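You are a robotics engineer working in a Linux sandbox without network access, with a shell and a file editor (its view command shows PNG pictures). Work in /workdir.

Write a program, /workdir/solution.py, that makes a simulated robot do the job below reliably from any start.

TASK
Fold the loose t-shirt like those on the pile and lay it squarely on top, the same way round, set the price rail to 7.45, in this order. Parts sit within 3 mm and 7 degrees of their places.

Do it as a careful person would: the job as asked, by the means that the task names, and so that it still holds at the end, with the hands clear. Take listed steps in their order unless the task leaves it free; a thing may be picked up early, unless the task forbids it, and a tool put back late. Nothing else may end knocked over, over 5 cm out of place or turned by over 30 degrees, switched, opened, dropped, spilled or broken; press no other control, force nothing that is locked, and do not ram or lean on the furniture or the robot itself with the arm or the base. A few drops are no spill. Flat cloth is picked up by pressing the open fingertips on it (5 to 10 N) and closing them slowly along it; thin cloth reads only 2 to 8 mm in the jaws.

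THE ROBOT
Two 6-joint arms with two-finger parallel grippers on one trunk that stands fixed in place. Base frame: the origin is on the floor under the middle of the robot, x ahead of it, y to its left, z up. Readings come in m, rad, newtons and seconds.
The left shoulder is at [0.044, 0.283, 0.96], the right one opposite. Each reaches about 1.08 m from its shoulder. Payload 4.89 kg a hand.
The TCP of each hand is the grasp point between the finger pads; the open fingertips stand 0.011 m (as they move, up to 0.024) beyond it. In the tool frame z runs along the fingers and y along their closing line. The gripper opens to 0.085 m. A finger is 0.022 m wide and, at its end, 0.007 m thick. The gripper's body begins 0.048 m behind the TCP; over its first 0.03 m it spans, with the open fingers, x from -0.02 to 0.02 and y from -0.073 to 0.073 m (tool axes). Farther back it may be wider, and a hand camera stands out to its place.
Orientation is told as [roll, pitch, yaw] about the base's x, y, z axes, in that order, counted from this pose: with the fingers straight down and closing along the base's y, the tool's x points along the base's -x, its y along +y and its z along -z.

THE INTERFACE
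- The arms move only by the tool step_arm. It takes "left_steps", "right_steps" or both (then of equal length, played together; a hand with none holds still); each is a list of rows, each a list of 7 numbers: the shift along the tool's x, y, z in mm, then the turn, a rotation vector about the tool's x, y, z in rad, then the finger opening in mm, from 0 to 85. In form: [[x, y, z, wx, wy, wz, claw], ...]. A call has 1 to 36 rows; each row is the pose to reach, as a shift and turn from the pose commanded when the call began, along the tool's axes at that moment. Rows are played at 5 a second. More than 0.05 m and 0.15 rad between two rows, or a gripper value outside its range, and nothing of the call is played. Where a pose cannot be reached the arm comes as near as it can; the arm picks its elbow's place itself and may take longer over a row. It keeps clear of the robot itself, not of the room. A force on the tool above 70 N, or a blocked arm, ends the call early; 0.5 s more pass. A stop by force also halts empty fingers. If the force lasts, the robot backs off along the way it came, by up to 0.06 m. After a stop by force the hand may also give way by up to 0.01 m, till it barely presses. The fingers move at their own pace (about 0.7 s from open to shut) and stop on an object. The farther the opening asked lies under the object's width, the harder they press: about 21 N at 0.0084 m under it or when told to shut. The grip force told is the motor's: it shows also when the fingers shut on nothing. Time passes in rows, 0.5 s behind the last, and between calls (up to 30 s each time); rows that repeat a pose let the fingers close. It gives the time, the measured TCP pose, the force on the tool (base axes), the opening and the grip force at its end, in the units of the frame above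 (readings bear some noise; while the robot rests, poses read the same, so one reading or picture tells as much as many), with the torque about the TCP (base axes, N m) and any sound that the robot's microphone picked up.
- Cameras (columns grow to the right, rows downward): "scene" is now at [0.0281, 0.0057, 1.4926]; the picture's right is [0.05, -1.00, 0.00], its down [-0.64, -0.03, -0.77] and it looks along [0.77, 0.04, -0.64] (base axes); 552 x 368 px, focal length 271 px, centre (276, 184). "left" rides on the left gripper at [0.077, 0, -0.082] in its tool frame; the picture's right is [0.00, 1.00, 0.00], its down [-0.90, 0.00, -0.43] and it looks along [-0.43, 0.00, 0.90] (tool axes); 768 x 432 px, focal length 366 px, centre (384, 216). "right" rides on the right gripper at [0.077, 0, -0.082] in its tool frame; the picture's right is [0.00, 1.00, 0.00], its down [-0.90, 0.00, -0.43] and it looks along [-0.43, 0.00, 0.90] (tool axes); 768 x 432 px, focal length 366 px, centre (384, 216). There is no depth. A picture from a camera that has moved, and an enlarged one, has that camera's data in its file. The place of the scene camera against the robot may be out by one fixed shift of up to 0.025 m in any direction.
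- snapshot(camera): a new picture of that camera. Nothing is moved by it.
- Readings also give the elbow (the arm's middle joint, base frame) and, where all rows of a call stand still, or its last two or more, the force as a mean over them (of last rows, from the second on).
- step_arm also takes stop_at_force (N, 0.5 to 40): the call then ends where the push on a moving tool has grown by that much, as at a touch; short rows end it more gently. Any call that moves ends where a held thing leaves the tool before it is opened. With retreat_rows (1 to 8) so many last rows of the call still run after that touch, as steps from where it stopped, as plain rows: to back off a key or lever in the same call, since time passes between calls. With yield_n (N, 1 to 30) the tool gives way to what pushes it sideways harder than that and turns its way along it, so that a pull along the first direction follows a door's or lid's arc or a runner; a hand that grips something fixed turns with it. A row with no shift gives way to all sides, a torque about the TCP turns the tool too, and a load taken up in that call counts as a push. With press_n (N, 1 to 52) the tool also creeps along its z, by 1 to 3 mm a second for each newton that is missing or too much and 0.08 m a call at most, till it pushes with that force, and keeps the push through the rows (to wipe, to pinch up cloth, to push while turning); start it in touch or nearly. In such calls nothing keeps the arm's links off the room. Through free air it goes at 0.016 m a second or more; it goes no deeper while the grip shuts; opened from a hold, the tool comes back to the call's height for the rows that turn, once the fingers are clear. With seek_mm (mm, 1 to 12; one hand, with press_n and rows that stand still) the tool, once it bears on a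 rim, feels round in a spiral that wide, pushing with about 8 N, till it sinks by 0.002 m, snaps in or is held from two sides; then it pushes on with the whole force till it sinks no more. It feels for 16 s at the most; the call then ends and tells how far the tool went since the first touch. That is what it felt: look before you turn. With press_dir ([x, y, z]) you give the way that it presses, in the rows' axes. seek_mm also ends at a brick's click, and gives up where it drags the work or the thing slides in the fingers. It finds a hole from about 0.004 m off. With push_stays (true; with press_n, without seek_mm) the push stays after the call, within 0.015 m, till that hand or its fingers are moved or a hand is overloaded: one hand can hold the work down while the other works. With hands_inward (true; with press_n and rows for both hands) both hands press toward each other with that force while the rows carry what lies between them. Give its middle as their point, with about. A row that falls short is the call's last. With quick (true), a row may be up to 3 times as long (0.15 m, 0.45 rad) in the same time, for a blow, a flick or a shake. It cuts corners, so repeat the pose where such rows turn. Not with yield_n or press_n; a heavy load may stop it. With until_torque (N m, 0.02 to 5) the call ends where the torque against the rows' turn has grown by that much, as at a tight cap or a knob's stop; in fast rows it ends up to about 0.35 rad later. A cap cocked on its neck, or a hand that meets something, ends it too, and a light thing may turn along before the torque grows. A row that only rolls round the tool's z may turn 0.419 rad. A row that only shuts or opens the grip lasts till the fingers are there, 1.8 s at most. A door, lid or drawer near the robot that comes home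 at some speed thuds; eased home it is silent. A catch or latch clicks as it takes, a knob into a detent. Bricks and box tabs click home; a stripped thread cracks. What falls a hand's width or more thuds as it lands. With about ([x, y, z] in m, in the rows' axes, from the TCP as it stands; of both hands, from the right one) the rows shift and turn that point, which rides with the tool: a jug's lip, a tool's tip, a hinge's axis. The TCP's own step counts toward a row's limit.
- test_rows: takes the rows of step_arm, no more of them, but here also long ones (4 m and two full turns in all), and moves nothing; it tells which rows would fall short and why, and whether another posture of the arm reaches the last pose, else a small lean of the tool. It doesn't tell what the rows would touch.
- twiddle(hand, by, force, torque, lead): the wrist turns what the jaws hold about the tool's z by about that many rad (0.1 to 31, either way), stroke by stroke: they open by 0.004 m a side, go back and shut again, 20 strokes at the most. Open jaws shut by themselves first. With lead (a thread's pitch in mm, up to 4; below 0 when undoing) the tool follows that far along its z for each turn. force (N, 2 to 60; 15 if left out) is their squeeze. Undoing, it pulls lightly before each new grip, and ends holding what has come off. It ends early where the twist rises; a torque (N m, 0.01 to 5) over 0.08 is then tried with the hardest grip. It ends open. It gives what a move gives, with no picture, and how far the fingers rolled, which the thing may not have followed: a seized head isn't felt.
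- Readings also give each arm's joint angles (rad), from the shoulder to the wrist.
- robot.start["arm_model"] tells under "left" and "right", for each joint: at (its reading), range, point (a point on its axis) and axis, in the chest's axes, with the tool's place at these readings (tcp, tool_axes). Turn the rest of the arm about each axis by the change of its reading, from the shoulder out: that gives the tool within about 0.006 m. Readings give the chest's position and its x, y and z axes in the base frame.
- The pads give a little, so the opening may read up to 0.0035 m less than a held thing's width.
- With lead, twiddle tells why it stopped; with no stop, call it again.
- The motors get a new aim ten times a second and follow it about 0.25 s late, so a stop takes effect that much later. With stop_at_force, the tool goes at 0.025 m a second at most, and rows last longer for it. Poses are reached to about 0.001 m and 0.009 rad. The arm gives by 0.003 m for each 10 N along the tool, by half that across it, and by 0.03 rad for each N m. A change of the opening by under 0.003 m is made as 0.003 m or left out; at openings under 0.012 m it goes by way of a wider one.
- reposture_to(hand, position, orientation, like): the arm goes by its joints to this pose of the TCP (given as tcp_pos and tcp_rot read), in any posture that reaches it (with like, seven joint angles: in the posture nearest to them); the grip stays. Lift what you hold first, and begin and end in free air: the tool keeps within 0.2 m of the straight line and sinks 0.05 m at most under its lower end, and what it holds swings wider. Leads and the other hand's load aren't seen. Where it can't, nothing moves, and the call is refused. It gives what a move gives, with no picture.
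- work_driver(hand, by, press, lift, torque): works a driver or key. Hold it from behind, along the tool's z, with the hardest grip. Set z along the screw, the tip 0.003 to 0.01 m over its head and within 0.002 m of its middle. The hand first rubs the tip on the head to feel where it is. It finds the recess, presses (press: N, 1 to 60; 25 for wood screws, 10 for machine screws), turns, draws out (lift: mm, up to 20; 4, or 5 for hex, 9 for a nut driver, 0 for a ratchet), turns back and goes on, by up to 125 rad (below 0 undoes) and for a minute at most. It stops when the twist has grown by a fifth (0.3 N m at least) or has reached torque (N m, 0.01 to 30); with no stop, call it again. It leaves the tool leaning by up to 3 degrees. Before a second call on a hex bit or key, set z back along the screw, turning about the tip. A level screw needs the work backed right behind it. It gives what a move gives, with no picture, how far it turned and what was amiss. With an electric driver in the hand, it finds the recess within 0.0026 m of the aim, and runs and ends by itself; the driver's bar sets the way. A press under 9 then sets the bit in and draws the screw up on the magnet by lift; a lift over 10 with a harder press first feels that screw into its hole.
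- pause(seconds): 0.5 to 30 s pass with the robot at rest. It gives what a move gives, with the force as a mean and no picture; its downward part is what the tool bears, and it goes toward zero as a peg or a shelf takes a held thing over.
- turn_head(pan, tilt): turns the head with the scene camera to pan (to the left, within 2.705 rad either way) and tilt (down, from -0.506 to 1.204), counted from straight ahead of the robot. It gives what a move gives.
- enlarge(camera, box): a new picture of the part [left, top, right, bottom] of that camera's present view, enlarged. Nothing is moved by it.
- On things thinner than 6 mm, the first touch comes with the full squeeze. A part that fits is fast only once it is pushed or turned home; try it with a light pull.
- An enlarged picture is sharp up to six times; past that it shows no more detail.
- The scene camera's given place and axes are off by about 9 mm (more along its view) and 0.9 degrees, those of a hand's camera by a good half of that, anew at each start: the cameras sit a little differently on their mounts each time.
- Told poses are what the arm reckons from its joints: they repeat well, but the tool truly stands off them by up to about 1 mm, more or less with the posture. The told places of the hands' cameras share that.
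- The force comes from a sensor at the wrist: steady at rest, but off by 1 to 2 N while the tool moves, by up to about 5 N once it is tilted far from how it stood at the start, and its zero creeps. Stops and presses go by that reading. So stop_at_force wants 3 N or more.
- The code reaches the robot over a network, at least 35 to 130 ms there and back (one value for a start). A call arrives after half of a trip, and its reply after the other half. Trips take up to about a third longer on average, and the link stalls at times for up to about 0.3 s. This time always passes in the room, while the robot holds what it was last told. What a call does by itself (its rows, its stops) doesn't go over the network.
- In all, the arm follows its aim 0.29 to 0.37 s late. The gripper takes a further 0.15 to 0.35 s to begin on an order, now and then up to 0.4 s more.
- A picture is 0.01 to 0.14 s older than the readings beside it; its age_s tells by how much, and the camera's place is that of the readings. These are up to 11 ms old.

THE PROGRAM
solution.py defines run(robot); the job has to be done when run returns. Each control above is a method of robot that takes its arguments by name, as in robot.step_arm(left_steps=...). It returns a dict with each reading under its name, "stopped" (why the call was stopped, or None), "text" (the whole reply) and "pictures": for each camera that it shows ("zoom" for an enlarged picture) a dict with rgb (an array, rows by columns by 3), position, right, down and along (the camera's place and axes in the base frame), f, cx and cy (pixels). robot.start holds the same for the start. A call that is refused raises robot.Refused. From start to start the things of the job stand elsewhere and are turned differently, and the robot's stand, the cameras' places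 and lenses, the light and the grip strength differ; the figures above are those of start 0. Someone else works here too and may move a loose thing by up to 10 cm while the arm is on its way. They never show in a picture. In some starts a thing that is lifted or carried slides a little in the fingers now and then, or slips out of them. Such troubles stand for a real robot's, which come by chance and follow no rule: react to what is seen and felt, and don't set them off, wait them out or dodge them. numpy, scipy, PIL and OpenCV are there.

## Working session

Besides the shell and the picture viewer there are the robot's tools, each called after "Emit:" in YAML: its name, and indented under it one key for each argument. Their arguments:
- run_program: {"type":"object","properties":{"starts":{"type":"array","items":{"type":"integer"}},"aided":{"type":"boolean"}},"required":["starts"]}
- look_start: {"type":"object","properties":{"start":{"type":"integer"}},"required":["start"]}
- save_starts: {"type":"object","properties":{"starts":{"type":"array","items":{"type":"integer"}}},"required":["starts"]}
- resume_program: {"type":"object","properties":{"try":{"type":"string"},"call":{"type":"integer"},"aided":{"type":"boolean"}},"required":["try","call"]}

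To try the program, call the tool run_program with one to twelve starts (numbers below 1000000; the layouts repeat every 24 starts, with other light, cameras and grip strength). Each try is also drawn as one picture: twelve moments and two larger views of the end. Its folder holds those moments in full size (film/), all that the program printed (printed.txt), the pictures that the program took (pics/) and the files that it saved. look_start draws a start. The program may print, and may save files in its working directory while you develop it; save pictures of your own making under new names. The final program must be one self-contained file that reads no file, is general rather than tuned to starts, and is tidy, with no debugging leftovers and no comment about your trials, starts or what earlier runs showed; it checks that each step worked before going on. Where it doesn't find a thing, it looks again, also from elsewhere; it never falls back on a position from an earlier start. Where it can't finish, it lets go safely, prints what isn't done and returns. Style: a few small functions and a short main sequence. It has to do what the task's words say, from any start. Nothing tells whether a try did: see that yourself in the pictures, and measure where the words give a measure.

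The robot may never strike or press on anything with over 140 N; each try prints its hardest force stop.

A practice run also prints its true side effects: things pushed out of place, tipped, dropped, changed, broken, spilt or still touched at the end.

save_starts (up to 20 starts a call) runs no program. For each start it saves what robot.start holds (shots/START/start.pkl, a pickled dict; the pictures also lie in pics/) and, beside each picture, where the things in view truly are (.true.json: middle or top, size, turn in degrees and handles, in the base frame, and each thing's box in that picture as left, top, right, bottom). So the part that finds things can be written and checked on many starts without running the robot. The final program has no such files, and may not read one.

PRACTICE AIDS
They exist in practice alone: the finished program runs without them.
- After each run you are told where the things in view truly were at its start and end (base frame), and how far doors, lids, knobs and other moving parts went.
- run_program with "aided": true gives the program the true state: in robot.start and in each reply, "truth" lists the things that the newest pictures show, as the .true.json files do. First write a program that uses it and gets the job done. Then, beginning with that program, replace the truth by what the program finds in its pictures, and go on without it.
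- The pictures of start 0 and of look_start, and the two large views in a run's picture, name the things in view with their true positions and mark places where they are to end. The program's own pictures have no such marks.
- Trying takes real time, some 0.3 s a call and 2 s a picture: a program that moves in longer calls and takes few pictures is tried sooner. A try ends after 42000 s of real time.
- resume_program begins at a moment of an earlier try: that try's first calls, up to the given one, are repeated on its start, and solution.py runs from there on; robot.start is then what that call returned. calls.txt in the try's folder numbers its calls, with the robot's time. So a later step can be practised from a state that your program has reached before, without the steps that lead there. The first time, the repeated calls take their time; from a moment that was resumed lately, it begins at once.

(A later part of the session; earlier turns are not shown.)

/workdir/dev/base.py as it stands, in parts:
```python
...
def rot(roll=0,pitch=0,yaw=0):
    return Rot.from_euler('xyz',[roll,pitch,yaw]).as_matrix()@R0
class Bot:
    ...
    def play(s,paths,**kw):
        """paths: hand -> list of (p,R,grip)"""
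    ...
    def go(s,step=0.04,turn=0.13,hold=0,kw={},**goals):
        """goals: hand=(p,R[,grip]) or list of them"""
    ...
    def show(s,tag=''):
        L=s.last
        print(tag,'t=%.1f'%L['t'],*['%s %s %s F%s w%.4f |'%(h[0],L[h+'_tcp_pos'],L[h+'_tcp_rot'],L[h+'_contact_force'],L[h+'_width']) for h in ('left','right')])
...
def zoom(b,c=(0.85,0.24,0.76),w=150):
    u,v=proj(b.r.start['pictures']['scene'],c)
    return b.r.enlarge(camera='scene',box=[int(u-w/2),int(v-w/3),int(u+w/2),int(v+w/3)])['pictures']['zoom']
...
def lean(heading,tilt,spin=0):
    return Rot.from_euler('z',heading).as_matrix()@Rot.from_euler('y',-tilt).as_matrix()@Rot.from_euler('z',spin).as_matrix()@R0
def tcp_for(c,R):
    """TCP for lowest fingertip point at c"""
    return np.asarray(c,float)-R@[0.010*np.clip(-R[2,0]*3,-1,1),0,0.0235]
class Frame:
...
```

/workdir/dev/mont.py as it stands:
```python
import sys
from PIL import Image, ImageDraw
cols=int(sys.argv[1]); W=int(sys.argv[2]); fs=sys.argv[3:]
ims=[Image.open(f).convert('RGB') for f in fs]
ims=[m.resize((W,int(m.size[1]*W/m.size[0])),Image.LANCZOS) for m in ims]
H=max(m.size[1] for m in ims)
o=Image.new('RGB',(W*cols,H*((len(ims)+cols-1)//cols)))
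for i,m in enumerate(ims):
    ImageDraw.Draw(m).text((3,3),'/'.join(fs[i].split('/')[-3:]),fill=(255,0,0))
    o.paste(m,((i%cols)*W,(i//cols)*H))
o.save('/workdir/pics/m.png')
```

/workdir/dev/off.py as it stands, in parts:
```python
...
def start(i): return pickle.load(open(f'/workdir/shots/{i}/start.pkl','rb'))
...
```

View /workdir/pics/m.png

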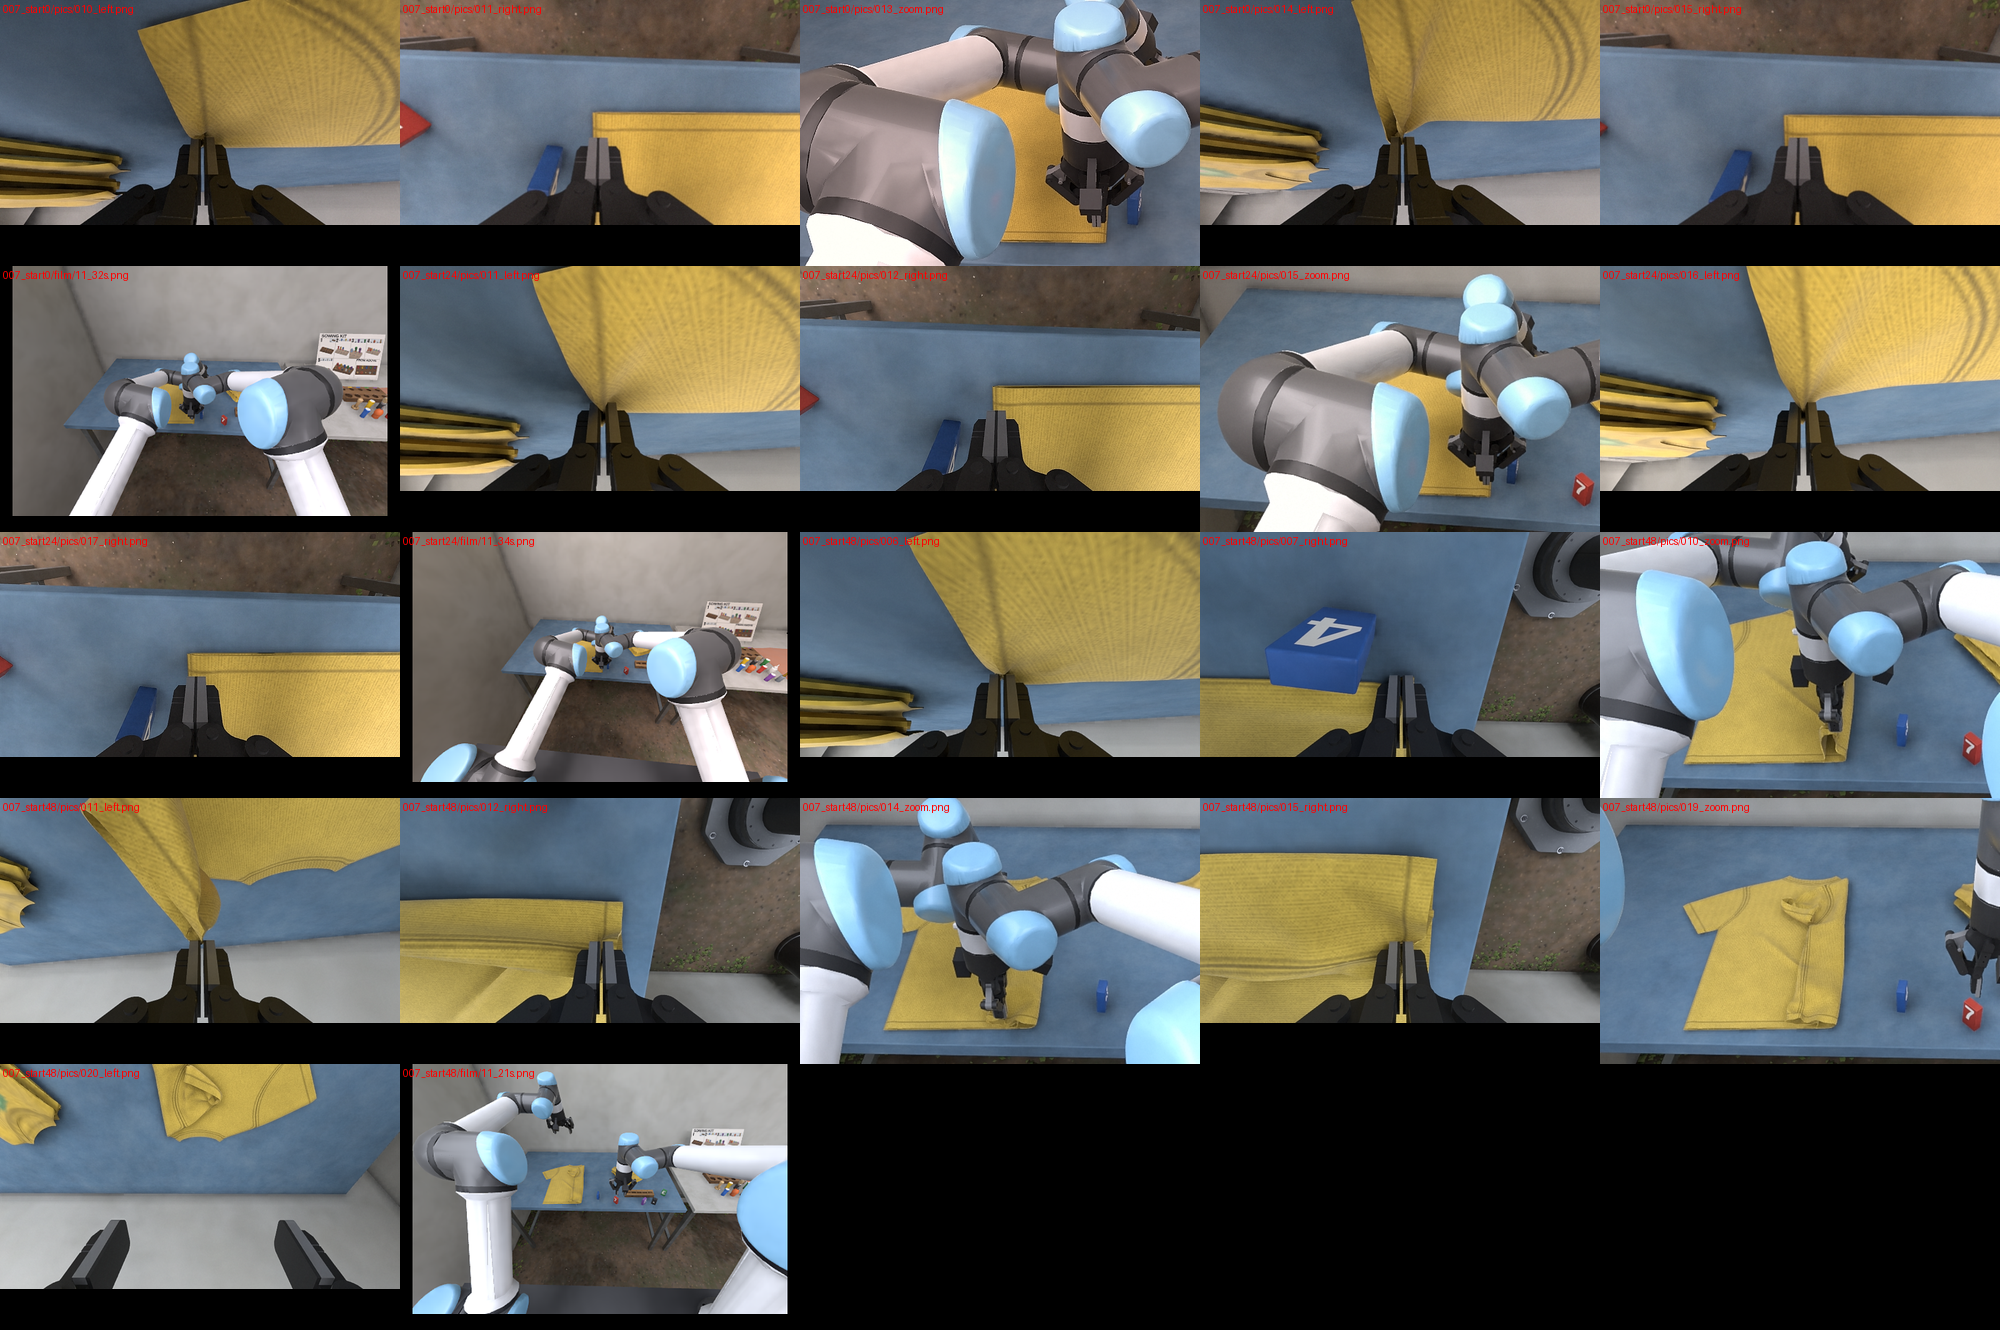

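```bash
cd /workdir; p=runs/007_start48/pics; python3 dev/mont.py 2 800 $p/010_zoom.png $p/011_left.png $p/019_zoom.png $p/020_left.png; cat runs/007_start48/calls.txt
```

```text
1 3.7 s step_arm
2 5.8 s step_arm
3 7.8 s step_arm
4 9.9 s step_arm
5 10.0 s snapshot
6 10.1 s snapshot
7 12.4 s step_arm
8 12.5 s enlarge
9 12.6 s snapshot
10 12.7 s snapshot
11 15.0 s step_arm
12 15.1 s enlarge
13 15.2 s snapshot
14 17.8 s step_arm
15 21.1 s step_arm
16 21.2 s enlarge
17 21.3 s snapshot
```

View /workdir/pics/m.png

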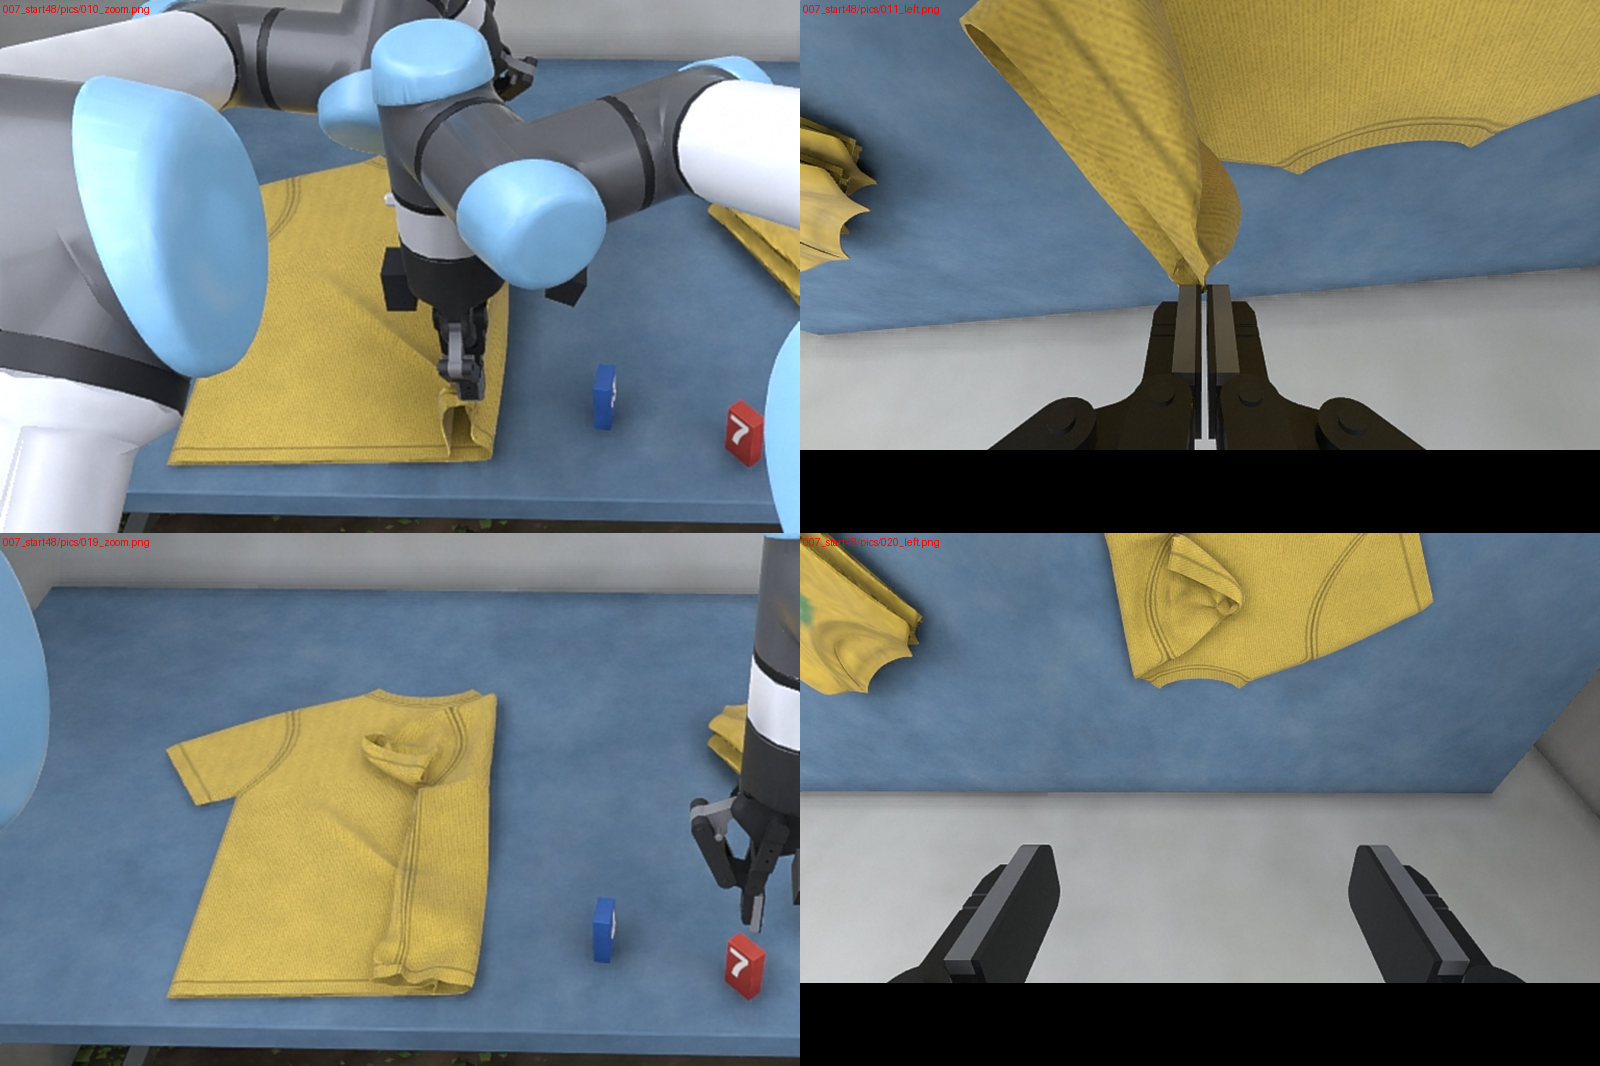

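Emit:
save_starts:
  starts: [96,120,144,168,192,216,240,264]

```text
shots/96: start.pkl, pics/000_scene.true.json, pics/000_right.true.json, pics/000_left.true.json
shots/120: start.pkl, pics/000_scene.true.json, pics/000_right.true.json, pics/000_left.true.json
shots/144: start.pkl, pics/000_scene.true.json, pics/000_right.true.json, pics/000_left.true.json
shots/168: start.pkl, pics/000_scene.true.json, pics/000_right.true.json, pics/000_left.true.json
shots/192: start.pkl, pics/000_scene.true.json, pics/000_right.true.json, pics/000_left.true.json
shots/216: start.pkl, pics/000_scene.true.json, pics/000_right.true.json, pics/000_left.true.json
shots/240: start.pkl, pics/000_scene.true.json, pics/000_right.true.json, pics/000_left.true.json
shots/264: start.pkl, pics/000_scene.true.json, pics/000_right.true.json, pics/000_left.true.json
```

```bash
cd /workdir; python3 - <<'EOF'
import sys; sys.path.insert(0,'dev')
from off import *
K=[tuple(start(24*i)['left_tcp_pos']) for i in range(12)]
open('dev/base.py','a').write(f'''
KEYS={K}
def variant(robot): return KEYS.index(tuple(robot.start['left_tcp_pos']))
def pinch3(b,G,n=3,force=7):
    """G: hand->(contact point,R,opening,shift)"""
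    b.go(**{{h:[(tcp_for(c+[0,0,0.08],R),R,op),(tcp_for(c+[0,0,0.006],R),R)] for h,(c,R,op,s) in G.items()}})
    P={{}}
    for h,(c,R,op,s) in G.items():
        p,R=b.cmd[h]
        P[h]=[(p,R,op)]*3+[(p+s*(i+1)/n,R,op*(1-(i+1)/n)) for i in range(n)]
        P[h]+=[P[h][-1]]*2
    b.play(P,press_n=force); b.show('shut')
''')
EOF
cat > dev/e4.py <<'EOF'
# sleeve: (frac from tip, opening, centre inset, shift) ; hem: (type, opening, inset, shift)
V=[((.35,34,3,17),('P',34,3,17)),
   ((.35,44,8,22),('P',44,8,22)),
   ((.35,44,8,0),('P',44,8,0)),
   ((.35,24,16,12),('P',24,16,12)),
   ((.35,40,24,20),('A',30,8,0)),
   ((.5,34,3,17),('A',24,4,0)),
   ((.5,44,8,22),('A',40,8,0)),
   ((.5,24,16,12),('P',34,3,0)),
   ((.5,40,24,20),('P',28,0,14)),
   ((.5,60,34,30),('P',30,19,15)),
   ((.2,40,24,20),('P',54,13,27)),
   ((.65,40,24,20),('P',40,24,20))]
def run(robot):
    b=Bot(robot); T=time.time(); d=np.radians
    (fr,opl,inl,shl),(ty,opr,inr,shr)=V[variant(robot)]
    S=Frame((0.633,0.2275),d(2.0))
    s=-1
    Rl=lean(d(-29),d(30))
    cuff=np.array([-0.52,0.854]); nrm=np.array([*(cuff[0]*S.u+s*cuff[1]*S.v),0])
    Rr=lean(S.a,d(20)) if ty=='P' else lean(S.a+d(90),d(20),-np.pi+1e-3)
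    gl=np.array([0.340,0.259])*(1-fr)+np.array([0.249,0.204])*fr-cuff*inl/1000; gr=np.array([0.010 if ty=='P' else opr/2000+0.006,0.1665-inr/1000])
    G={'left':(S(gl[0],s*gl[1]),Rl,opl,-nrm*shl/1000),'right':(S(gr[0],s*gr[1]),Rr,opr,-s*shr/1000*np.array([*S.v,0]))}
    pinch3(b,G)
    print(time.time()-T)
    gl=gl-cuff*shl/1000; gr=gr-[0,shr/1000]
    fold=0.092
    P={'left':[],'right':[]}
    N=16
    for i in range(1,N+1):
        th=np.pi*i/N
        for h,g in (('left',gl),('right',gr)):
            dd=g[1]-fold
            v=fold+dd*np.cos(th)+0.006*i/N; hh=0.85*dd*np.sin(th)+0.012*i/N
            R=G[h][1]
            if h=='left': R=lean(d(2-31*np.cos(th)),d(30-15*i/N))
            P[h].append((tcp_for(S(g[0],s*v,hh+0.002),R),R,0))
    b.play({h:p[:8] for h,p in P.items()}); b.show('mid')
    robot.snapshot(camera='left'); robot.snapshot(camera='right')
    b.play({h:p[8:] for h,p in P.items()}); b.show('end')
    b.play({h:[(*b.cmd[h],30)]*3+[(b.cmd[h][0]+[0,0,0.02*k],b.cmd[h][1],30) for k in (1,2,4)] for h in P})
    b.go(left=([0.6,0.6,1.05],rot(),85),right=([0.55,-0.3,0.95],rot()),step=0.049)
    zoom(b,w=robot.start['pictures']['scene']['f']*0.5)
    print(time.time()-T)
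EOF
cat dev/base.py dev/e4.py > solution.py
```

```text
(no output)
```

Emit:
run_program:
  starts: [0,24,48,72,96,120,144,168,192,216,240,264]

```text
start 0: the program ran to its end; ended at 17 s after 9 calls; force stops 0; side effects: none; picture: runs/009_start0/film.png
truly, at the start (base frame, m): yellow t-shirt middle [0.864, 0.236, 0.742], its own corners (two of the hem, then the upper outer ends) [[0.639, 0.061, 0.742], [0.627, 0.394, 0.742], [0.97, 0.492, 0.743], [0.988, -0.012, 0.743]], the middle of its top edge [1.067, 0.243, 0.742], 100% lying open; price rail middle [0.727, -0.258, 0.753], turned -89.0 degrees; green pound tile middle [0.725, -0.429, 0.766], turned 48.0 degrees; red seven tile middle [0.65, -0.094, 0.766], turned -138.0 degrees; black point tile middle [0.646, -0.343, 0.766], turned -120.0 degrees; blue four tile middle [0.689, 0.025, 0.766], turned 173.0 degrees; purple five tile middle [0.644, -0.275, 0.766], turned 133.0 degrees
truly, at the end (base frame, m): yellow t-shirt middle [0.861, 0.26, 0.745], its own corners (two of the hem, then the upper outer ends) [[0.635, 0.136, 0.746], [0.626, 0.387, 0.742], [0.969, 0.488, 0.742], [0.957, 0.25, 0.761]], the middle of its top edge [1.066, 0.239, 0.742], 81% lying open; price rail middle [0.727, -0.258, 0.753], turned -89.0 degrees; green pound tile middle [0.725, -0.429, 0.766], turned 48.0 degrees; red seven tile middle [0.65, -0.094, 0.766], turned -138.0 degrees; black point tile middle [0.646, -0.343, 0.766], turned -120.0 degrees; blue four tile middle [0.689, 0.025, 0.766], turned 173.0 degrees; purple five tile middle [0.644, -0.275, 0.766], turned 133.0 degrees; folded yellow t-shirt middle [0.948, -0.196, 0.771], turned -59.0 degrees
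shut t=6.2 l [0.9602, 0.0145, 0.7679] [0.0, -0.528, -0.509] F[-1.9, -3.3, 7.4] w0.0015 | r [0.6528, 0.0818, 0.7679] [0.002, -0.354, 0.036] F[0.4, -1.5, 5.8] w0.0000 |
31.26850938796997
mid t=8.5 l [0.9551, 0.1446, 0.8803] [0.003, -0.387, 0.033] F[0.4, -1.1, -0.2] w0.0015 | r [0.6473, 0.1332, 0.8162] [0.0, -0.345, 0.037] F[0.5, -1.0, -0.3] w0.0000 |
end t=11.1 l [0.9509, 0.274, 0.7737] [0.005, -0.264, 0.577] F[0.4, -0.1, 0.2] w0.0015 | r [0.6454, 0.1845, 0.7761] [0.0, -0.345, 0.037] F[-0.1, -0.1, -0.1] w0.0000 |
133.7821500301361

start 24: the program ran to its end; ended at 18 s after 9 calls; force stops 0; side effects: none; picture: runs/009_start24/film.png
truly, at the start (base frame, m): yellow t-shirt middle [0.864, 0.236, 0.742], its own corners (two of the hem, then the upper outer ends) [[0.639, 0.061, 0.742], [0.627, 0.394, 0.742], [0.97, 0.492, 0.743], [0.988, -0.012, 0.743]], the middle of its top edge [1.067, 0.243, 0.742], 100% lying open; price rail middle [0.727, -0.258, 0.753], turned -89.0 degrees; green pound tile middle [0.725, -0.429, 0.766], turned 48.0 degrees; red seven tile middle [0.65, -0.094, 0.766], turned -138.0 degrees; black point tile middle [0.646, -0.343, 0.766], turned -120.0 degrees; blue four tile middle [0.689, 0.025, 0.766], turned 173.0 degrees; purple five tile middle [0.644, -0.275, 0.766], turned 133.0 degrees; folded yellow t-shirt middle [0.948, -0.196, 0.771], turned -59.0 degrees; folded yellow t-shirt middle [0.944, -0.198, 0.75], turned -61.0 degrees
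truly, at the end (base frame, m): yellow t-shirt middle [0.863, 0.265, 0.745], its own corners (two of the hem, then the upper outer ends) [[0.632, 0.183, 0.756], [0.63, 0.391, 0.742], [0.974, 0.485, 0.742], [0.981, 0.282, 0.763]], the middle of its top edge [1.067, 0.235, 0.742], 78% lying open; price rail middle [0.727, -0.258, 0.753], turned -89.0 degrees; green pound tile middle [0.725, -0.429, 0.766], turned 48.0 degrees; red seven tile middle [0.65, -0.094, 0.766], turned -138.0 degrees; black point tile middle [0.646, -0.343, 0.766], turned -120.0 degrees; blue four tile middle [0.689, 0.025, 0.766], turned 173.0 degrees; purple five tile middle [0.644, -0.275, 0.766], turned 133.0 degrees; folded yellow t-shirt middle [0.948, -0.196, 0.771], turned -59.0 degrees; folded yellow t-shirt middle [0.944, -0.198, 0.75], turned -61.0 degrees
shut t=5.9 l [0.9655, 0.0231, 0.7674] [-0.002, -0.529, -0.508] F[-0.6, -1.8, 6.3] w0.0031 | r [0.652, 0.0912, 0.7681] [0.0, -0.353, 0.035] F[1.7, -2.3, 6.9] w0.0031 |
31.605448007583618
mid t=8.4 l [0.9605, 0.1443, 0.8725] [0.002, -0.391, 0.036] F[-0.3, -0.7, -0.7] w0.0031 | r [0.6473, 0.1336, 0.807] [0.0, -0.344, 0.035] F[0.3, -0.8, 0.0] w0.0031 |
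end t=11.2 l [0.9567, 0.2643, 0.7751] [0.007, -0.263, 0.572] F[0.5, -0.5, 1.5] w0.0031 | r [0.6456, 0.1749, 0.7758] [0.0, -0.344, 0.035] F[0.6, -1.0, 0.4] w0.0031 |
164.7326226234436

start 48: the program ran to its end; ended at 23 s after 9 calls; force stops 0; side effects: none; picture: runs/009_start48/film.png
truly, at the start (base frame, m): yellow t-shirt middle [0.864, 0.236, 0.742], its own corners (two of the hem, then the upper outer ends) [[0.639, 0.061, 0.742], [0.627, 0.394, 0.742], [0.97, 0.492, 0.743], [0.988, -0.012, 0.743]], the middle of its top edge [1.067, 0.243, 0.742], 100% lying open; price rail middle [0.727, -0.258, 0.753], turned -89.0 degrees; green pound tile middle [0.725, -0.429, 0.766], turned 48.0 degrees; red seven tile middle [0.65, -0.094, 0.766], turned -138.0 degrees; black point tile middle [0.646, -0.343, 0.766], turned -120.0 degrees; blue four tile middle [0.689, 0.025, 0.766], turned 173.0 degrees; purple five tile middle [0.644, -0.275, 0.766], turned 133.0 degrees; folded yellow t-shirt middle [0.948, -0.196, 0.771], turned -59.0 degrees; folded yellow t-shirt middle [0.944, -0.198, 0.75], turned -61.0 degrees
truly, at the end (base frame, m): yellow t-shirt middle [0.86, 0.259, 0.745], its own corners (two of the hem, then the upper outer ends) [[0.636, 0.208, 0.758], [0.626, 0.375, 0.742], [0.97, 0.472, 0.742], [0.974, 0.286, 0.751]], the middle of its top edge [1.063, 0.222, 0.742], 73% lying open; price rail middle [0.727, -0.258, 0.753], turned -89.0 degrees; green pound tile middle [0.725, -0.429, 0.766], turned 48.0 degrees; red seven tile middle [0.65, -0.094, 0.766], turned -138.0 degrees; black point tile middle [0.646, -0.343, 0.766], turned -120.0 degrees; blue four tile middle [0.689, 0.025, 0.766], turned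 173.0 degrees; purple five tile middle [0.644, -0.275, 0.766], turned 133.0 degrees
shut t=12.3 l [0.9558, 0.005, 0.7681] [0.0, -0.529, -0.501] F[2.0, 2.8, 8.4] w0.0032 | r [0.6522, 0.0708, 0.769] [0.005, -0.351, 0.035] F[-0.6, -0.7, 7.6] w0.0032 |
143.6029088497162
mid t=14.6 l [0.949, 0.1428, 0.8876] [-0.002, -0.393, 0.032] F[0.9, -0.1, -0.6] w0.0032 | r [0.6476, 0.1323, 0.8266] [-0.005, -0.342, 0.038] F[0.0, -0.6, -0.2] w0.0032 |
end t=17.1 l [0.946, 0.2817, 0.7746] [0.002, -0.26, 0.567] F[0.5, -0.6, 2.1] w0.0032 | r [0.6444, 0.1957, 0.7755] [-0.005, -0.349, 0.038] F[-0.3, -0.8, 0.9] w0.0032 |
215.88613724708557

start 72: the program ran to its end; ended at 17 s after 9 calls; force stops 0; side effects: none; picture: runs/009_start72/film.png
truly, at the start (base frame, m): yellow t-shirt middle [0.864, 0.236, 0.742], its own corners (two of the hem, then the upper outer ends) [[0.639, 0.061, 0.742], [0.627, 0.394, 0.742], [0.97, 0.492, 0.743], [0.988, -0.012, 0.743]], the middle of its top edge [1.067, 0.243, 0.742], 100% lying open; price rail middle [0.727, -0.258, 0.753], turned -89.0 degrees; green pound tile middle [0.725, -0.429, 0.766], turned 48.0 degrees; red seven tile middle [0.65, -0.094, 0.766], turned -138.0 degrees; black point tile middle [0.646, -0.343, 0.766], turned -120.0 degrees; blue four tile middle [0.689, 0.025, 0.766], turned 173.0 degrees; purple five tile middle [0.644, -0.275, 0.766], turned 133.0 degrees; folded yellow t-shirt middle [0.948, -0.196, 0.771], turned -59.0 degrees; folded yellow t-shirt middle [0.944, -0.198, 0.75], turned -61.0 degrees
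truly, at the end (base frame, m): yellow t-shirt middle [0.862, 0.264, 0.745], its own corners (two of the hem, then the upper outer ends) [[0.631, 0.163, 0.768], [0.629, 0.392, 0.742], [0.973, 0.488, 0.742], [0.976, 0.269, 0.762]], the middle of its top edge [1.065, 0.237, 0.742], 80% lying open; price rail middle [0.727, -0.258, 0.753], turned -89.0 degrees; green pound tile middle [0.725, -0.429, 0.766], turned 48.0 degrees; red seven tile middle [0.65, -0.094, 0.766], turned -138.0 degrees; black point tile middle [0.646, -0.343, 0.766], turned -120.0 degrees; blue four tile middle [0.689, 0.025, 0.766], turned 173.0 degrees; purple five tile middle [0.644, -0.275, 0.766], turned 133.0 degrees; folded yellow t-shirt middle [0.948, -0.196, 0.771], turned -59.0 degrees
shut t=6.3 l [0.9646, 0.0227, 0.7685] [-0.002, -0.529, -0.508] F[-2.0, -0.7, 7.5] w0.0021 | r [0.6524, 0.0909, 0.7675] [0.002, -0.352, 0.033] F[-0.1, -0.7, 6.3] w0.0013 |
39.48772621154785
mid t=8.6 l [0.9593, 0.1434, 0.8737] [0.0, -0.389, 0.038] F[-0.9, -0.5, -0.5] w0.0021 | r [0.6477, 0.1319, 0.8083] [-0.002, -0.349, 0.033] F[-0.6, -0.7, -0.9] w0.0013 |
end t=11.0 l [0.9553, 0.2647, 0.7756] [0.007, -0.262, 0.572] F[0.0, -0.8, 2.0] w0.0021 | r [0.6455, 0.1756, 0.775] [0.0, -0.351, 0.033] F[-0.9, -0.8, -0.6] w0.0013 |
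163.11804747581482

start 96: the program ran to its end; ended at 19 s after 9 calls; force stops 0; side effects: none; picture: runs/009_start96/film.png
truly, at the start (base frame, m): yellow t-shirt middle [0.864, 0.236, 0.742], its own corners (two of the hem, then the upper outer ends) [[0.639, 0.061, 0.742], [0.627, 0.394, 0.742], [0.97, 0.492, 0.743], [0.988, -0.012, 0.743]], the middle of its top edge [1.067, 0.243, 0.742], 100% lying open; price rail middle [0.727, -0.258, 0.753], turned -89.0 degrees; green pound tile middle [0.725, -0.429, 0.766], turned 48.0 degrees; red seven tile middle [0.65, -0.094, 0.766], turned -138.0 degrees; black point tile middle [0.646, -0.343, 0.766], turned -120.0 degrees; blue four tile middle [0.689, 0.025, 0.766], turned 173.0 degrees; purple five tile middle [0.644, -0.275, 0.766], turned 133.0 degrees; folded yellow t-shirt middle [0.948, -0.196, 0.771], turned -59.0 degrees; folded yellow t-shirt middle [0.944, -0.198, 0.75], turned -61.0 degrees
truly, at the end (base frame, m): yellow t-shirt middle [0.856, 0.269, 0.746], its own corners (two of the hem, then the upper outer ends) [[0.644, 0.189, 0.753], [0.627, 0.393, 0.742], [0.969, 0.482, 0.742], [0.991, 0.264, 0.758]], the middle of its top edge [1.058, 0.23, 0.742], 72% lying open; price rail middle [0.727, -0.258, 0.753], turned -89.0 degrees; green pound tile middle [0.725, -0.429, 0.766], turned 48.0 degrees; red seven tile middle [0.65, -0.094, 0.766], turned -138.0 degrees; black point tile middle [0.646, -0.343, 0.766], turned -120.0 degrees; blue four tile middle [0.689, 0.025, 0.766], turned 173.0 degrees; purple five tile middle [0.644, -0.275, 0.766], turned 133.0 degrees
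shut t=7.1 l [0.9711, 0.0368, 0.7687] [0.0, -0.527, -0.504] F[-0.9, -1.8, 7.0] w0.0036 | r [0.6604, 0.0742, 0.7682] [0.0, 0.354, -1.532] F[-0.2, 0.9, 7.1] w0.0041 |
53.13424110412598
mid t=9.4 l [0.9684, 0.1446, 0.864] [0.005, -0.393, 0.031] F[-1.0, -0.5, 0.6] w0.0036 | r [0.6571, 0.1351, 0.8258] [0.0, 0.344, -1.541] F[0.1, -0.3, 0.0] w0.0041 |
end t=12.0 l [0.9651, 0.2524, 0.7761] [0.002, -0.262, 0.571] F[0.5, 0.0, 1.8] w0.0032 | r [0.6548, 0.1977, 0.7748] [0.0, 0.345, -1.541] F[0.2, 0.0, 1.2] w0.0041 |
172.75784754753113

start 120: the program ran to its end; ended at 17 s after 9 calls; force stops 0; side effects: none; picture: runs/009_start120/film.png
truly, at the start (base frame, m): yellow t-shirt middle [0.864, 0.236, 0.742], its own corners (two of the hem, then the upper outer ends) [[0.639, 0.061, 0.742], [0.627, 0.394, 0.742], [0.97, 0.492, 0.743], [0.988, -0.012, 0.743]], the middle of its top edge [1.067, 0.243, 0.742], 100% lying open; price rail middle [0.727, -0.258, 0.753], turned -89.0 degrees; green pound tile middle [0.725, -0.429, 0.766], turned 48.0 degrees; red seven tile middle [0.65, -0.094, 0.766], turned -138.0 degrees; black point tile middle [0.646, -0.343, 0.766], turned -120.0 degrees; blue four tile middle [0.689, 0.025, 0.766], turned 173.0 degrees; purple five tile middle [0.644, -0.275, 0.766], turned 133.0 degrees
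truly, at the end (base frame, m): yellow t-shirt middle [0.861, 0.264, 0.745], its own corners (two of the hem, then the upper outer ends) [[0.647, 0.202, 0.763], [0.627, 0.39, 0.742], [0.973, 0.484, 0.742], [0.976, 0.264, 0.77]], the middle of its top edge [1.064, 0.232, 0.742], 77% lying open; price rail middle [0.727, -0.258, 0.753], turned -89.0 degrees; green pound tile middle [0.725, -0.429, 0.766], turned 48.0 degrees; red seven tile middle [0.65, -0.094, 0.766], turned -138.0 degrees; black point tile middle [0.646, -0.343, 0.766], turned -120.0 degrees; blue four tile middle [0.689, 0.025, 0.766], turned 173.0 degrees; purple five tile middle [0.644, -0.275, 0.766], turned 133.0 degrees
shut t=6.1 l [0.945, 0.0236, 0.768] [0.002, -0.523, -0.506] F[-3.2, -0.7, 4.9] w0.0025 | r [0.6567, 0.0702, 0.768] [0.003, 0.354, -1.529] F[-0.9, 0.6, 7.4] w0.0035 |
33.71370005607605
mid t=8.4 l [0.9416, 0.1446, 0.8752] [-0.005, -0.395, 0.033] F[-1.3, 0.3, -0.2] w0.0025 | r [0.654, 0.1349, 0.8292] [-0.005, 0.345, -1.538] F[0.4, -0.3, -0.7] w0.0020 |
end t=10.9 l [0.9381, 0.2639, 0.7761] [0.0, -0.258, 0.572] F[-0.8, 1.0, 0.8] w0.0025 | r [0.6521, 0.2014, 0.7756] [-0.004, 0.347, -1.538] F[0.1, -0.2, 0.7] w0.0020 |
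143.3332073688507

start 144: the program ran to its end; ended at 17 s after 9 calls; force stops 0; side effects: none; picture: runs/009_start144/film.png
truly, at the start (base frame, m): yellow t-shirt middle [0.864, 0.236, 0.742], its own corners (two of the hem, then the upper outer ends) [[0.639, 0.061, 0.742], [0.627, 0.394, 0.742], [0.97, 0.492, 0.743], [0.988, -0.012, 0.743]], the middle of its top edge [1.067, 0.243, 0.742], 100% lying open; price rail middle [0.727, -0.258, 0.753], turned -89.0 degrees; green pound tile middle [0.725, -0.429, 0.766], turned 48.0 degrees; red seven tile middle [0.65, -0.094, 0.766], turned -138.0 degrees; black point tile middle [0.646, -0.343, 0.766], turned -120.0 degrees; blue four tile middle [0.689, 0.025, 0.766], turned 173.0 degrees; purple five tile middle [0.644, -0.275, 0.766], turned 133.0 degrees; folded yellow t-shirt middle [0.948, -0.196, 0.771], turned -59.0 degrees; folded yellow t-shirt middle [0.944, -0.198, 0.75], turned -61.0 degrees
truly, at the end (base frame, m): yellow t-shirt middle [0.855, 0.264, 0.746], its own corners (two of the hem, then the upper outer ends) [[0.641, 0.189, 0.755], [0.629, 0.39, 0.742], [0.974, 0.472, 0.742], [0.98, 0.268, 0.767]], the middle of its top edge [1.056, 0.217, 0.742], 71% lying open; price rail middle [0.727, -0.258, 0.753], turned -89.0 degrees; green pound tile middle [0.725, -0.429, 0.766], turned 48.0 degrees; red seven tile middle [0.65, -0.094, 0.766], turned -138.0 degrees; black point tile middle [0.646, -0.343, 0.766], turned -120.0 degrees; blue four tile middle [0.689, 0.025, 0.766], turned 173.0 degrees; purple five tile middle [0.644, -0.275, 0.766], turned 133.0 degrees; folded yellow t-shirt middle [0.948, -0.196, 0.771], turned -59.0 degrees; folded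 yellow t-shirt middle [0.944, -0.198, 0.75], turned -61.0 degrees
shut t=6.1 l [0.9506, 0.0314, 0.7677] [0.002, -0.529, -0.506] F[-1.9, -0.3, 6.9] w0.0032 | r [0.6643, 0.0749, 0.7685] [0.0, 0.353, -1.536] F[-1.4, 1.0, 8.2] w0.0052 |
40.9592490196228
mid t=8.6 l [0.9475, 0.1442, 0.8661] [0.0, -0.386, 0.035] F[0.2, 0.6, -0.6] w0.0032 | r [0.662, 0.1348, 0.8253] [0.0, 0.344, -1.536] F[-0.6, 0.6, -0.3] w0.0043 |
end t=11.0 l [0.9444, 0.2556, 0.7751] [0.005, -0.262, 0.572] F[0.7, 1.0, 1.2] w0.0032 | r [0.6598, 0.1978, 0.7754] [0.002, 0.346, -1.534] F[-0.1, 1.6, 1.1] w0.0043 |
159.35771107673645

start 168: the program ran to its end; ended at 17 s after 9 calls; force stops 0; side effects: none; picture: runs/009_start168/film.png
truly, at the start (base frame, m): yellow t-shirt middle [0.864, 0.236, 0.742], its own corners (two of the hem, then the upper outer ends) [[0.639, 0.061, 0.742], [0.627, 0.394, 0.742], [0.97, 0.493, 0.743], [0.988, -0.012, 0.743]], the middle of its top edge [1.067, 0.244, 0.742], 100% lying open; price rail middle [0.727, -0.258, 0.753], turned -89.0 degrees; green pound tile middle [0.725, -0.429, 0.766], turned 48.0 degrees; red seven tile middle [0.65, -0.094, 0.766], turned -138.0 degrees; black point tile middle [0.646, -0.343, 0.766], turned -120.0 degrees; blue four tile middle [0.689, 0.025, 0.766], turned 173.0 degrees; purple five tile middle [0.644, -0.275, 0.766], turned 133.0 degrees
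truly, at the end (base frame, m): yellow t-shirt middle [0.859, 0.26, 0.745], its own corners (two of the hem, then the upper outer ends) [[0.681, 0.069, 0.743], [0.619, 0.379, 0.742], [0.958, 0.489, 0.742], [0.976, 0.277, 0.757]], the middle of its top edge [1.063, 0.243, 0.742], 81% lying open; price rail middle [0.727, -0.258, 0.753], turned -89.0 degrees; green pound tile middle [0.725, -0.429, 0.766], turned 48.0 degrees; red seven tile middle [0.65, -0.094, 0.766], turned -138.0 degrees; black point tile middle [0.646, -0.343, 0.766], turned -120.0 degrees; blue four tile middle [0.689, 0.025, 0.766], turned 173.0 degrees; purple five tile middle [0.644, -0.275, 0.766], turned 133.0 degrees; folded yellow t-shirt middle [0.948, -0.196, 0.771], turned -59.0 degrees
shut t=6.7 l [0.951, 0.0304, 0.7687] [-0.003, -0.531, -0.506] F[-0.8, -0.8, 6.0] w0.0036 | r [0.652, 0.0646, 0.7681] [0.005, -0.352, 0.031] F[0.8, -0.7, 6.8] w0.0000 |
49.03788948059082
mid t=9.0 l [0.9456, 0.143, 0.8674] [0.007, -0.384, 0.033] F[0.1, -0.6, -1.1] w0.0036 | r [0.6481, 0.1335, 0.8313] [-0.005, -0.344, 0.035] F[1.0, -0.3, 1.1] w0.0000 |
end t=11.4 l [0.9414, 0.2567, 0.776] [0.007, -0.26, 0.579] F[0.0, 0.4, 1.2] w0.0032 | r [0.6447, 0.2016, 0.7758] [-0.005, -0.344, 0.035] F[1.1, -0.3, 0.9] w0.0000 |
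159.3665907382965

start 192: the program ran to its end; ended at 17 s after 9 calls; force stops 0; side effects: none; picture: runs/009_start192/film.png
truly, at the start (base frame, m): yellow t-shirt middle [0.864, 0.236, 0.742], its own corners (two of the hem, then the upper outer ends) [[0.639, 0.061, 0.742], [0.627, 0.394, 0.742], [0.97, 0.492, 0.743], [0.988, -0.012, 0.743]], the middle of its top edge [1.067, 0.243, 0.742], 100% lying open; price rail middle [0.727, -0.258, 0.753], turned -89.0 degrees; green pound tile middle [0.725, -0.429, 0.766], turned 48.0 degrees; red seven tile middle [0.65, -0.094, 0.766], turned -138.0 degrees; black point tile middle [0.646, -0.343, 0.766], turned -120.0 degrees; blue four tile middle [0.689, 0.025, 0.766], turned 173.0 degrees; purple five tile middle [0.644, -0.275, 0.766], turned 133.0 degrees
truly, at the end (base frame, m): yellow t-shirt middle [0.865, 0.262, 0.745], its own corners (two of the hem, then the upper outer ends) [[0.68, 0.066, 0.742], [0.627, 0.389, 0.742], [0.97, 0.492, 0.742], [0.985, 0.273, 0.76]], the middle of its top edge [1.067, 0.243, 0.742], 83% lying open; price rail middle [0.727, -0.258, 0.753], turned -89.0 degrees; green pound tile middle [0.725, -0.429, 0.766], turned 48.0 degrees; red seven tile middle [0.65, -0.094, 0.766], turned -138.0 degrees; black point tile middle [0.646, -0.343, 0.766], turned -120.0 degrees; blue four tile middle [0.689, 0.025, 0.766], turned 173.0 degrees; purple five tile middle [0.644, -0.275, 0.766], turned 133.0 degrees; folded yellow t-shirt middle [0.948, -0.196, 0.771], turned -59.0 degrees; folded yellow t-shirt middle [0.944, -0.198, 0.75], turned -61.0 degrees
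shut t=6.7 l [0.9583, 0.0443, 0.7691] [-0.004, -0.529, -0.506] F[-1.3, 1.5, 6.6] w0.0040 | r [0.6516, 0.0759, 0.7675] [0.003, -0.351, 0.031] F[-1.7, -0.2, 6.0] w0.0000 |
50.56484341621399
mid t=9.1 l [0.9534, 0.1439, 0.8555] [0.005, -0.391, 0.037] F[-0.5, 0.7, -1.8] w0.0040 | r [0.6476, 0.1329, 0.8229] [-0.007, -0.349, 0.043] F[-0.9, -1.4, 0.3] w0.0000 |
end t=11.5 l [0.9506, 0.2442, 0.7753] [0.002, -0.267, 0.576] F[0.1, 0.8, 0.8] w0.0040 | r [0.646, 0.1902, 0.7772] [-0.005, -0.351, 0.044] F[-0.9, -0.3, 0.9] w0.0000 |
151.69887137413025

start 216: the program ran to its end; ended at 18 s after 9 calls; force stops 0; side effects: none; picture: runs/009_start216/film.png
truly, at the start (base frame, m): yellow t-shirt middle [0.864, 0.236, 0.742], its own corners (two of the hem, then the upper outer ends) [[0.639, 0.061, 0.742], [0.627, 0.394, 0.742], [0.97, 0.492, 0.743], [0.988, -0.012, 0.743]], the middle of its top edge [1.067, 0.243, 0.742], 100% lying open; price rail middle [0.727, -0.258, 0.753], turned -89.0 degrees; green pound tile middle [0.725, -0.429, 0.766], turned 48.0 degrees; red seven tile middle [0.65, -0.094, 0.766], turned -138.0 degrees; black point tile middle [0.646, -0.343, 0.766], turned -120.0 degrees; blue four tile middle [0.689, 0.025, 0.766], turned 173.0 degrees; purple five tile middle [0.644, -0.275, 0.766], turned 133.0 degrees; folded yellow t-shirt middle [0.948, -0.196, 0.771], turned -59.0 degrees
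truly, at the end (base frame, m): yellow t-shirt middle [0.864, 0.266, 0.745], its own corners (two of the hem, then the upper outer ends) [[0.633, 0.2, 0.757], [0.63, 0.392, 0.742], [0.973, 0.487, 0.742], [1.0, 0.245, 0.749]], the middle of its top edge [1.067, 0.237, 0.742], 76% lying open; price rail middle [0.727, -0.258, 0.753], turned -89.0 degrees; green pound tile middle [0.725, -0.429, 0.766], turned 48.0 degrees; red seven tile middle [0.65, -0.094, 0.766], turned -138.0 degrees; black point tile middle [0.646, -0.343, 0.766], turned -120.0 degrees; blue four tile middle [0.689, 0.025, 0.766], turned 173.0 degrees; purple five tile middle [0.644, -0.275, 0.766], turned 133.0 degrees; folded yellow t-shirt middle [0.948, -0.196, 0.771], turned -59.0 degrees; folded yellow t-shirt middle [0.944, -0.198, 0.75], turned -61.0 degrees
shut t=7.0 l [0.969, 0.0616, 0.7676] [-0.002, -0.525, -0.51] F[-1.6, 0.6, 6.7] w0.0039 | r [0.6518, 0.0959, 0.7681] [-0.002, -0.355, 0.035] F[0.1, -2.0, 9.3] w0.0039 |
50.72115969657898
mid t=9.3 l [0.9627, 0.1442, 0.841] [0.005, -0.396, 0.035] F[-0.2, -0.4, 0.5] w0.0039 | r [0.6475, 0.133, 0.8038] [0.004, -0.344, 0.033] F[0.8, -0.4, -0.4] w0.0039 |
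end t=11.8 l [0.961, 0.227, 0.776] [0.0, -0.271, 0.58] F[-0.2, 0.2, 2.6] w0.0036 | r [0.6458, 0.1703, 0.776] [0.005, -0.345, 0.033] F[0.5, -0.3, 1.6] w0.0039 |
175.74007844924927

start 240: the program ran to its end; ended at 17 s after 9 calls; force stops 0; side effects: none; picture: runs/009_start240/film.png
truly, at the start (base frame, m): yellow t-shirt middle [0.864, 0.236, 0.742], its own corners (two of the hem, then the upper outer ends) [[0.639, 0.061, 0.742], [0.627, 0.394, 0.742], [0.97, 0.492, 0.743], [0.988, -0.012, 0.743]], the middle of its top edge [1.067, 0.243, 0.742], 100% lying open; price rail middle [0.727, -0.258, 0.753], turned -89.0 degrees; green pound tile middle [0.725, -0.429, 0.766], turned 48.0 degrees; red seven tile middle [0.65, -0.094, 0.766], turned -138.0 degrees; black point tile middle [0.646, -0.343, 0.766], turned -120.0 degrees; blue four tile middle [0.689, 0.025, 0.766], turned 173.0 degrees; purple five tile middle [0.644, -0.275, 0.766], turned 133.0 degrees; folded yellow t-shirt middle [0.948, -0.196, 0.771], turned -59.0 degrees; folded yellow t-shirt middle [0.944, -0.198, 0.75], turned -61.0 degrees
truly, at the end (base frame, m): yellow t-shirt middle [0.863, 0.266, 0.745], its own corners (two of the hem, then the upper outer ends) [[0.636, 0.185, 0.757], [0.628, 0.391, 0.742], [0.971, 0.49, 0.742], [0.992, 0.262, 0.755]], the middle of its top edge [1.066, 0.24, 0.742], 78% lying open; price rail middle [0.727, -0.258, 0.753], turned -89.0 degrees; green pound tile middle [0.725, -0.429, 0.766], turned 48.0 degrees; red seven tile middle [0.65, -0.094, 0.766], turned -138.0 degrees; black point tile middle [0.646, -0.343, 0.766], turned -120.0 degrees; blue four tile middle [0.689, 0.025, 0.766], turned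 173.0 degrees; purple five tile middle [0.644, -0.275, 0.766], turned 133.0 degrees; folded yellow t-shirt middle [0.948, -0.196, 0.771], turned -59.0 degrees; folded yellow t-shirt middle [0.944, -0.198, 0.75], turned -61.0 degrees
shut t=6.9 l [0.9869, 0.0279, 0.7684] [0.0, -0.534, -0.506] F[-1.8, -0.4, 9.4] w0.0036 | r [0.6517, 0.1022, 0.7681] [0.003, -0.352, 0.03] F[2.2, 0.6, 7.1] w0.0031 |
46.26606893539429
mid t=9.3 l [0.9811, 0.1445, 0.8692] [0.005, -0.386, 0.031] F[-0.3, -0.5, -0.7] w0.0031 | r [0.6472, 0.1327, 0.7988] [-0.003, -0.344, 0.042] F[0.5, 0.2, -0.1] w0.0031 |
end t=11.7 l [0.9778, 0.2607, 0.7749] [0.007, -0.262, 0.576] F[-0.6, 0.7, 2.4] w0.0031 | r [0.646, 0.1641, 0.7754] [-0.003, -0.344, 0.042] F[0.4, 0.0, 1.5] w0.0031 |
158.33938097953796

start 264: the program ran to its end; ended at 19 s after 9 calls; force stops 0; side effects: none; picture: runs/009_start264/film.png
truly, at the start (base frame, m): yellow t-shirt middle [0.864, 0.236, 0.742], its own corners (two of the hem, then the upper outer ends) [[0.639, 0.061, 0.742], [0.627, 0.394, 0.742], [0.97, 0.492, 0.743], [0.988, -0.012, 0.743]], the middle of its top edge [1.067, 0.243, 0.742], 100% lying open; price rail middle [0.727, -0.258, 0.753], turned -89.0 degrees; green pound tile middle [0.725, -0.429, 0.766], turned 48.0 degrees; red seven tile middle [0.65, -0.094, 0.766], turned -138.0 degrees; black point tile middle [0.646, -0.343, 0.766], turned -120.0 degrees; blue four tile middle [0.689, 0.025, 0.766], turned 173.0 degrees; purple five tile middle [0.644, -0.275, 0.766], turned 133.0 degrees
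truly, at the end (base frame, m): yellow t-shirt middle [0.863, 0.263, 0.746], its own corners (two of the hem, then the upper outer ends) [[0.642, 0.152, 0.769], [0.629, 0.388, 0.742], [0.971, 0.488, 0.742], [0.978, 0.222, 0.774]], the middle of its top edge [1.067, 0.238, 0.742], 77% lying open; price rail middle [0.727, -0.258, 0.753], turned -89.0 degrees; green pound tile middle [0.725, -0.429, 0.766], turned 48.0 degrees; red seven tile middle [0.65, -0.094, 0.766], turned -138.0 degrees; black point tile middle [0.646, -0.343, 0.766], turned -120.0 degrees; blue four tile middle [0.689, 0.025, 0.766], turned 173.0 degrees; purple five tile middle [0.644, -0.275, 0.766], turned 133.0 degrees; folded yellow t-shirt middle [0.948, -0.196, 0.771], turned -59.0 degrees
shut t=6.9 l [0.9449, 0.0511, 0.7692] [-0.003, -0.527, -0.508] F[0.4, -4.5, 9.2] w0.0040 | r [0.6513, 0.1059, 0.7672] [-0.002, -0.354, 0.037] F[0.5, -1.4, 5.3] w0.0024 |
52.51821804046631
mid t=9.4 l [0.939, 0.1436, 0.8466] [0.005, -0.389, 0.038] F[1.3, -1.5, -1.8] w0.0035 | r [0.6475, 0.1327, 0.797] [-0.002, -0.344, 0.037] F[-0.1, -0.3, 1.1] w0.0024 |
end t=12.1 l [0.9367, 0.2351, 0.7739] [0.003, -0.269, 0.58] F[1.6, -0.9, 3.0] w0.0035 | r [0.647, 0.1603, 0.7774] [-0.002, -0.346, 0.037] F[-0.2, -0.3, 1.8] w0.0024 |
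185.6603102684021
```

```bash
cd /workdir; cat > dev/last.sh <<'EOF'
n=$(ls /workdir/runs | tail -1 | cut -d_ -f1); ls -dv /workdir/runs/${n}_*
EOF
python3 dev/mont.py 4 500 $(for d in $(sh dev/last.sh); do ls $d/pics/*zoom.png ; done)
```

```text
(no output)
```

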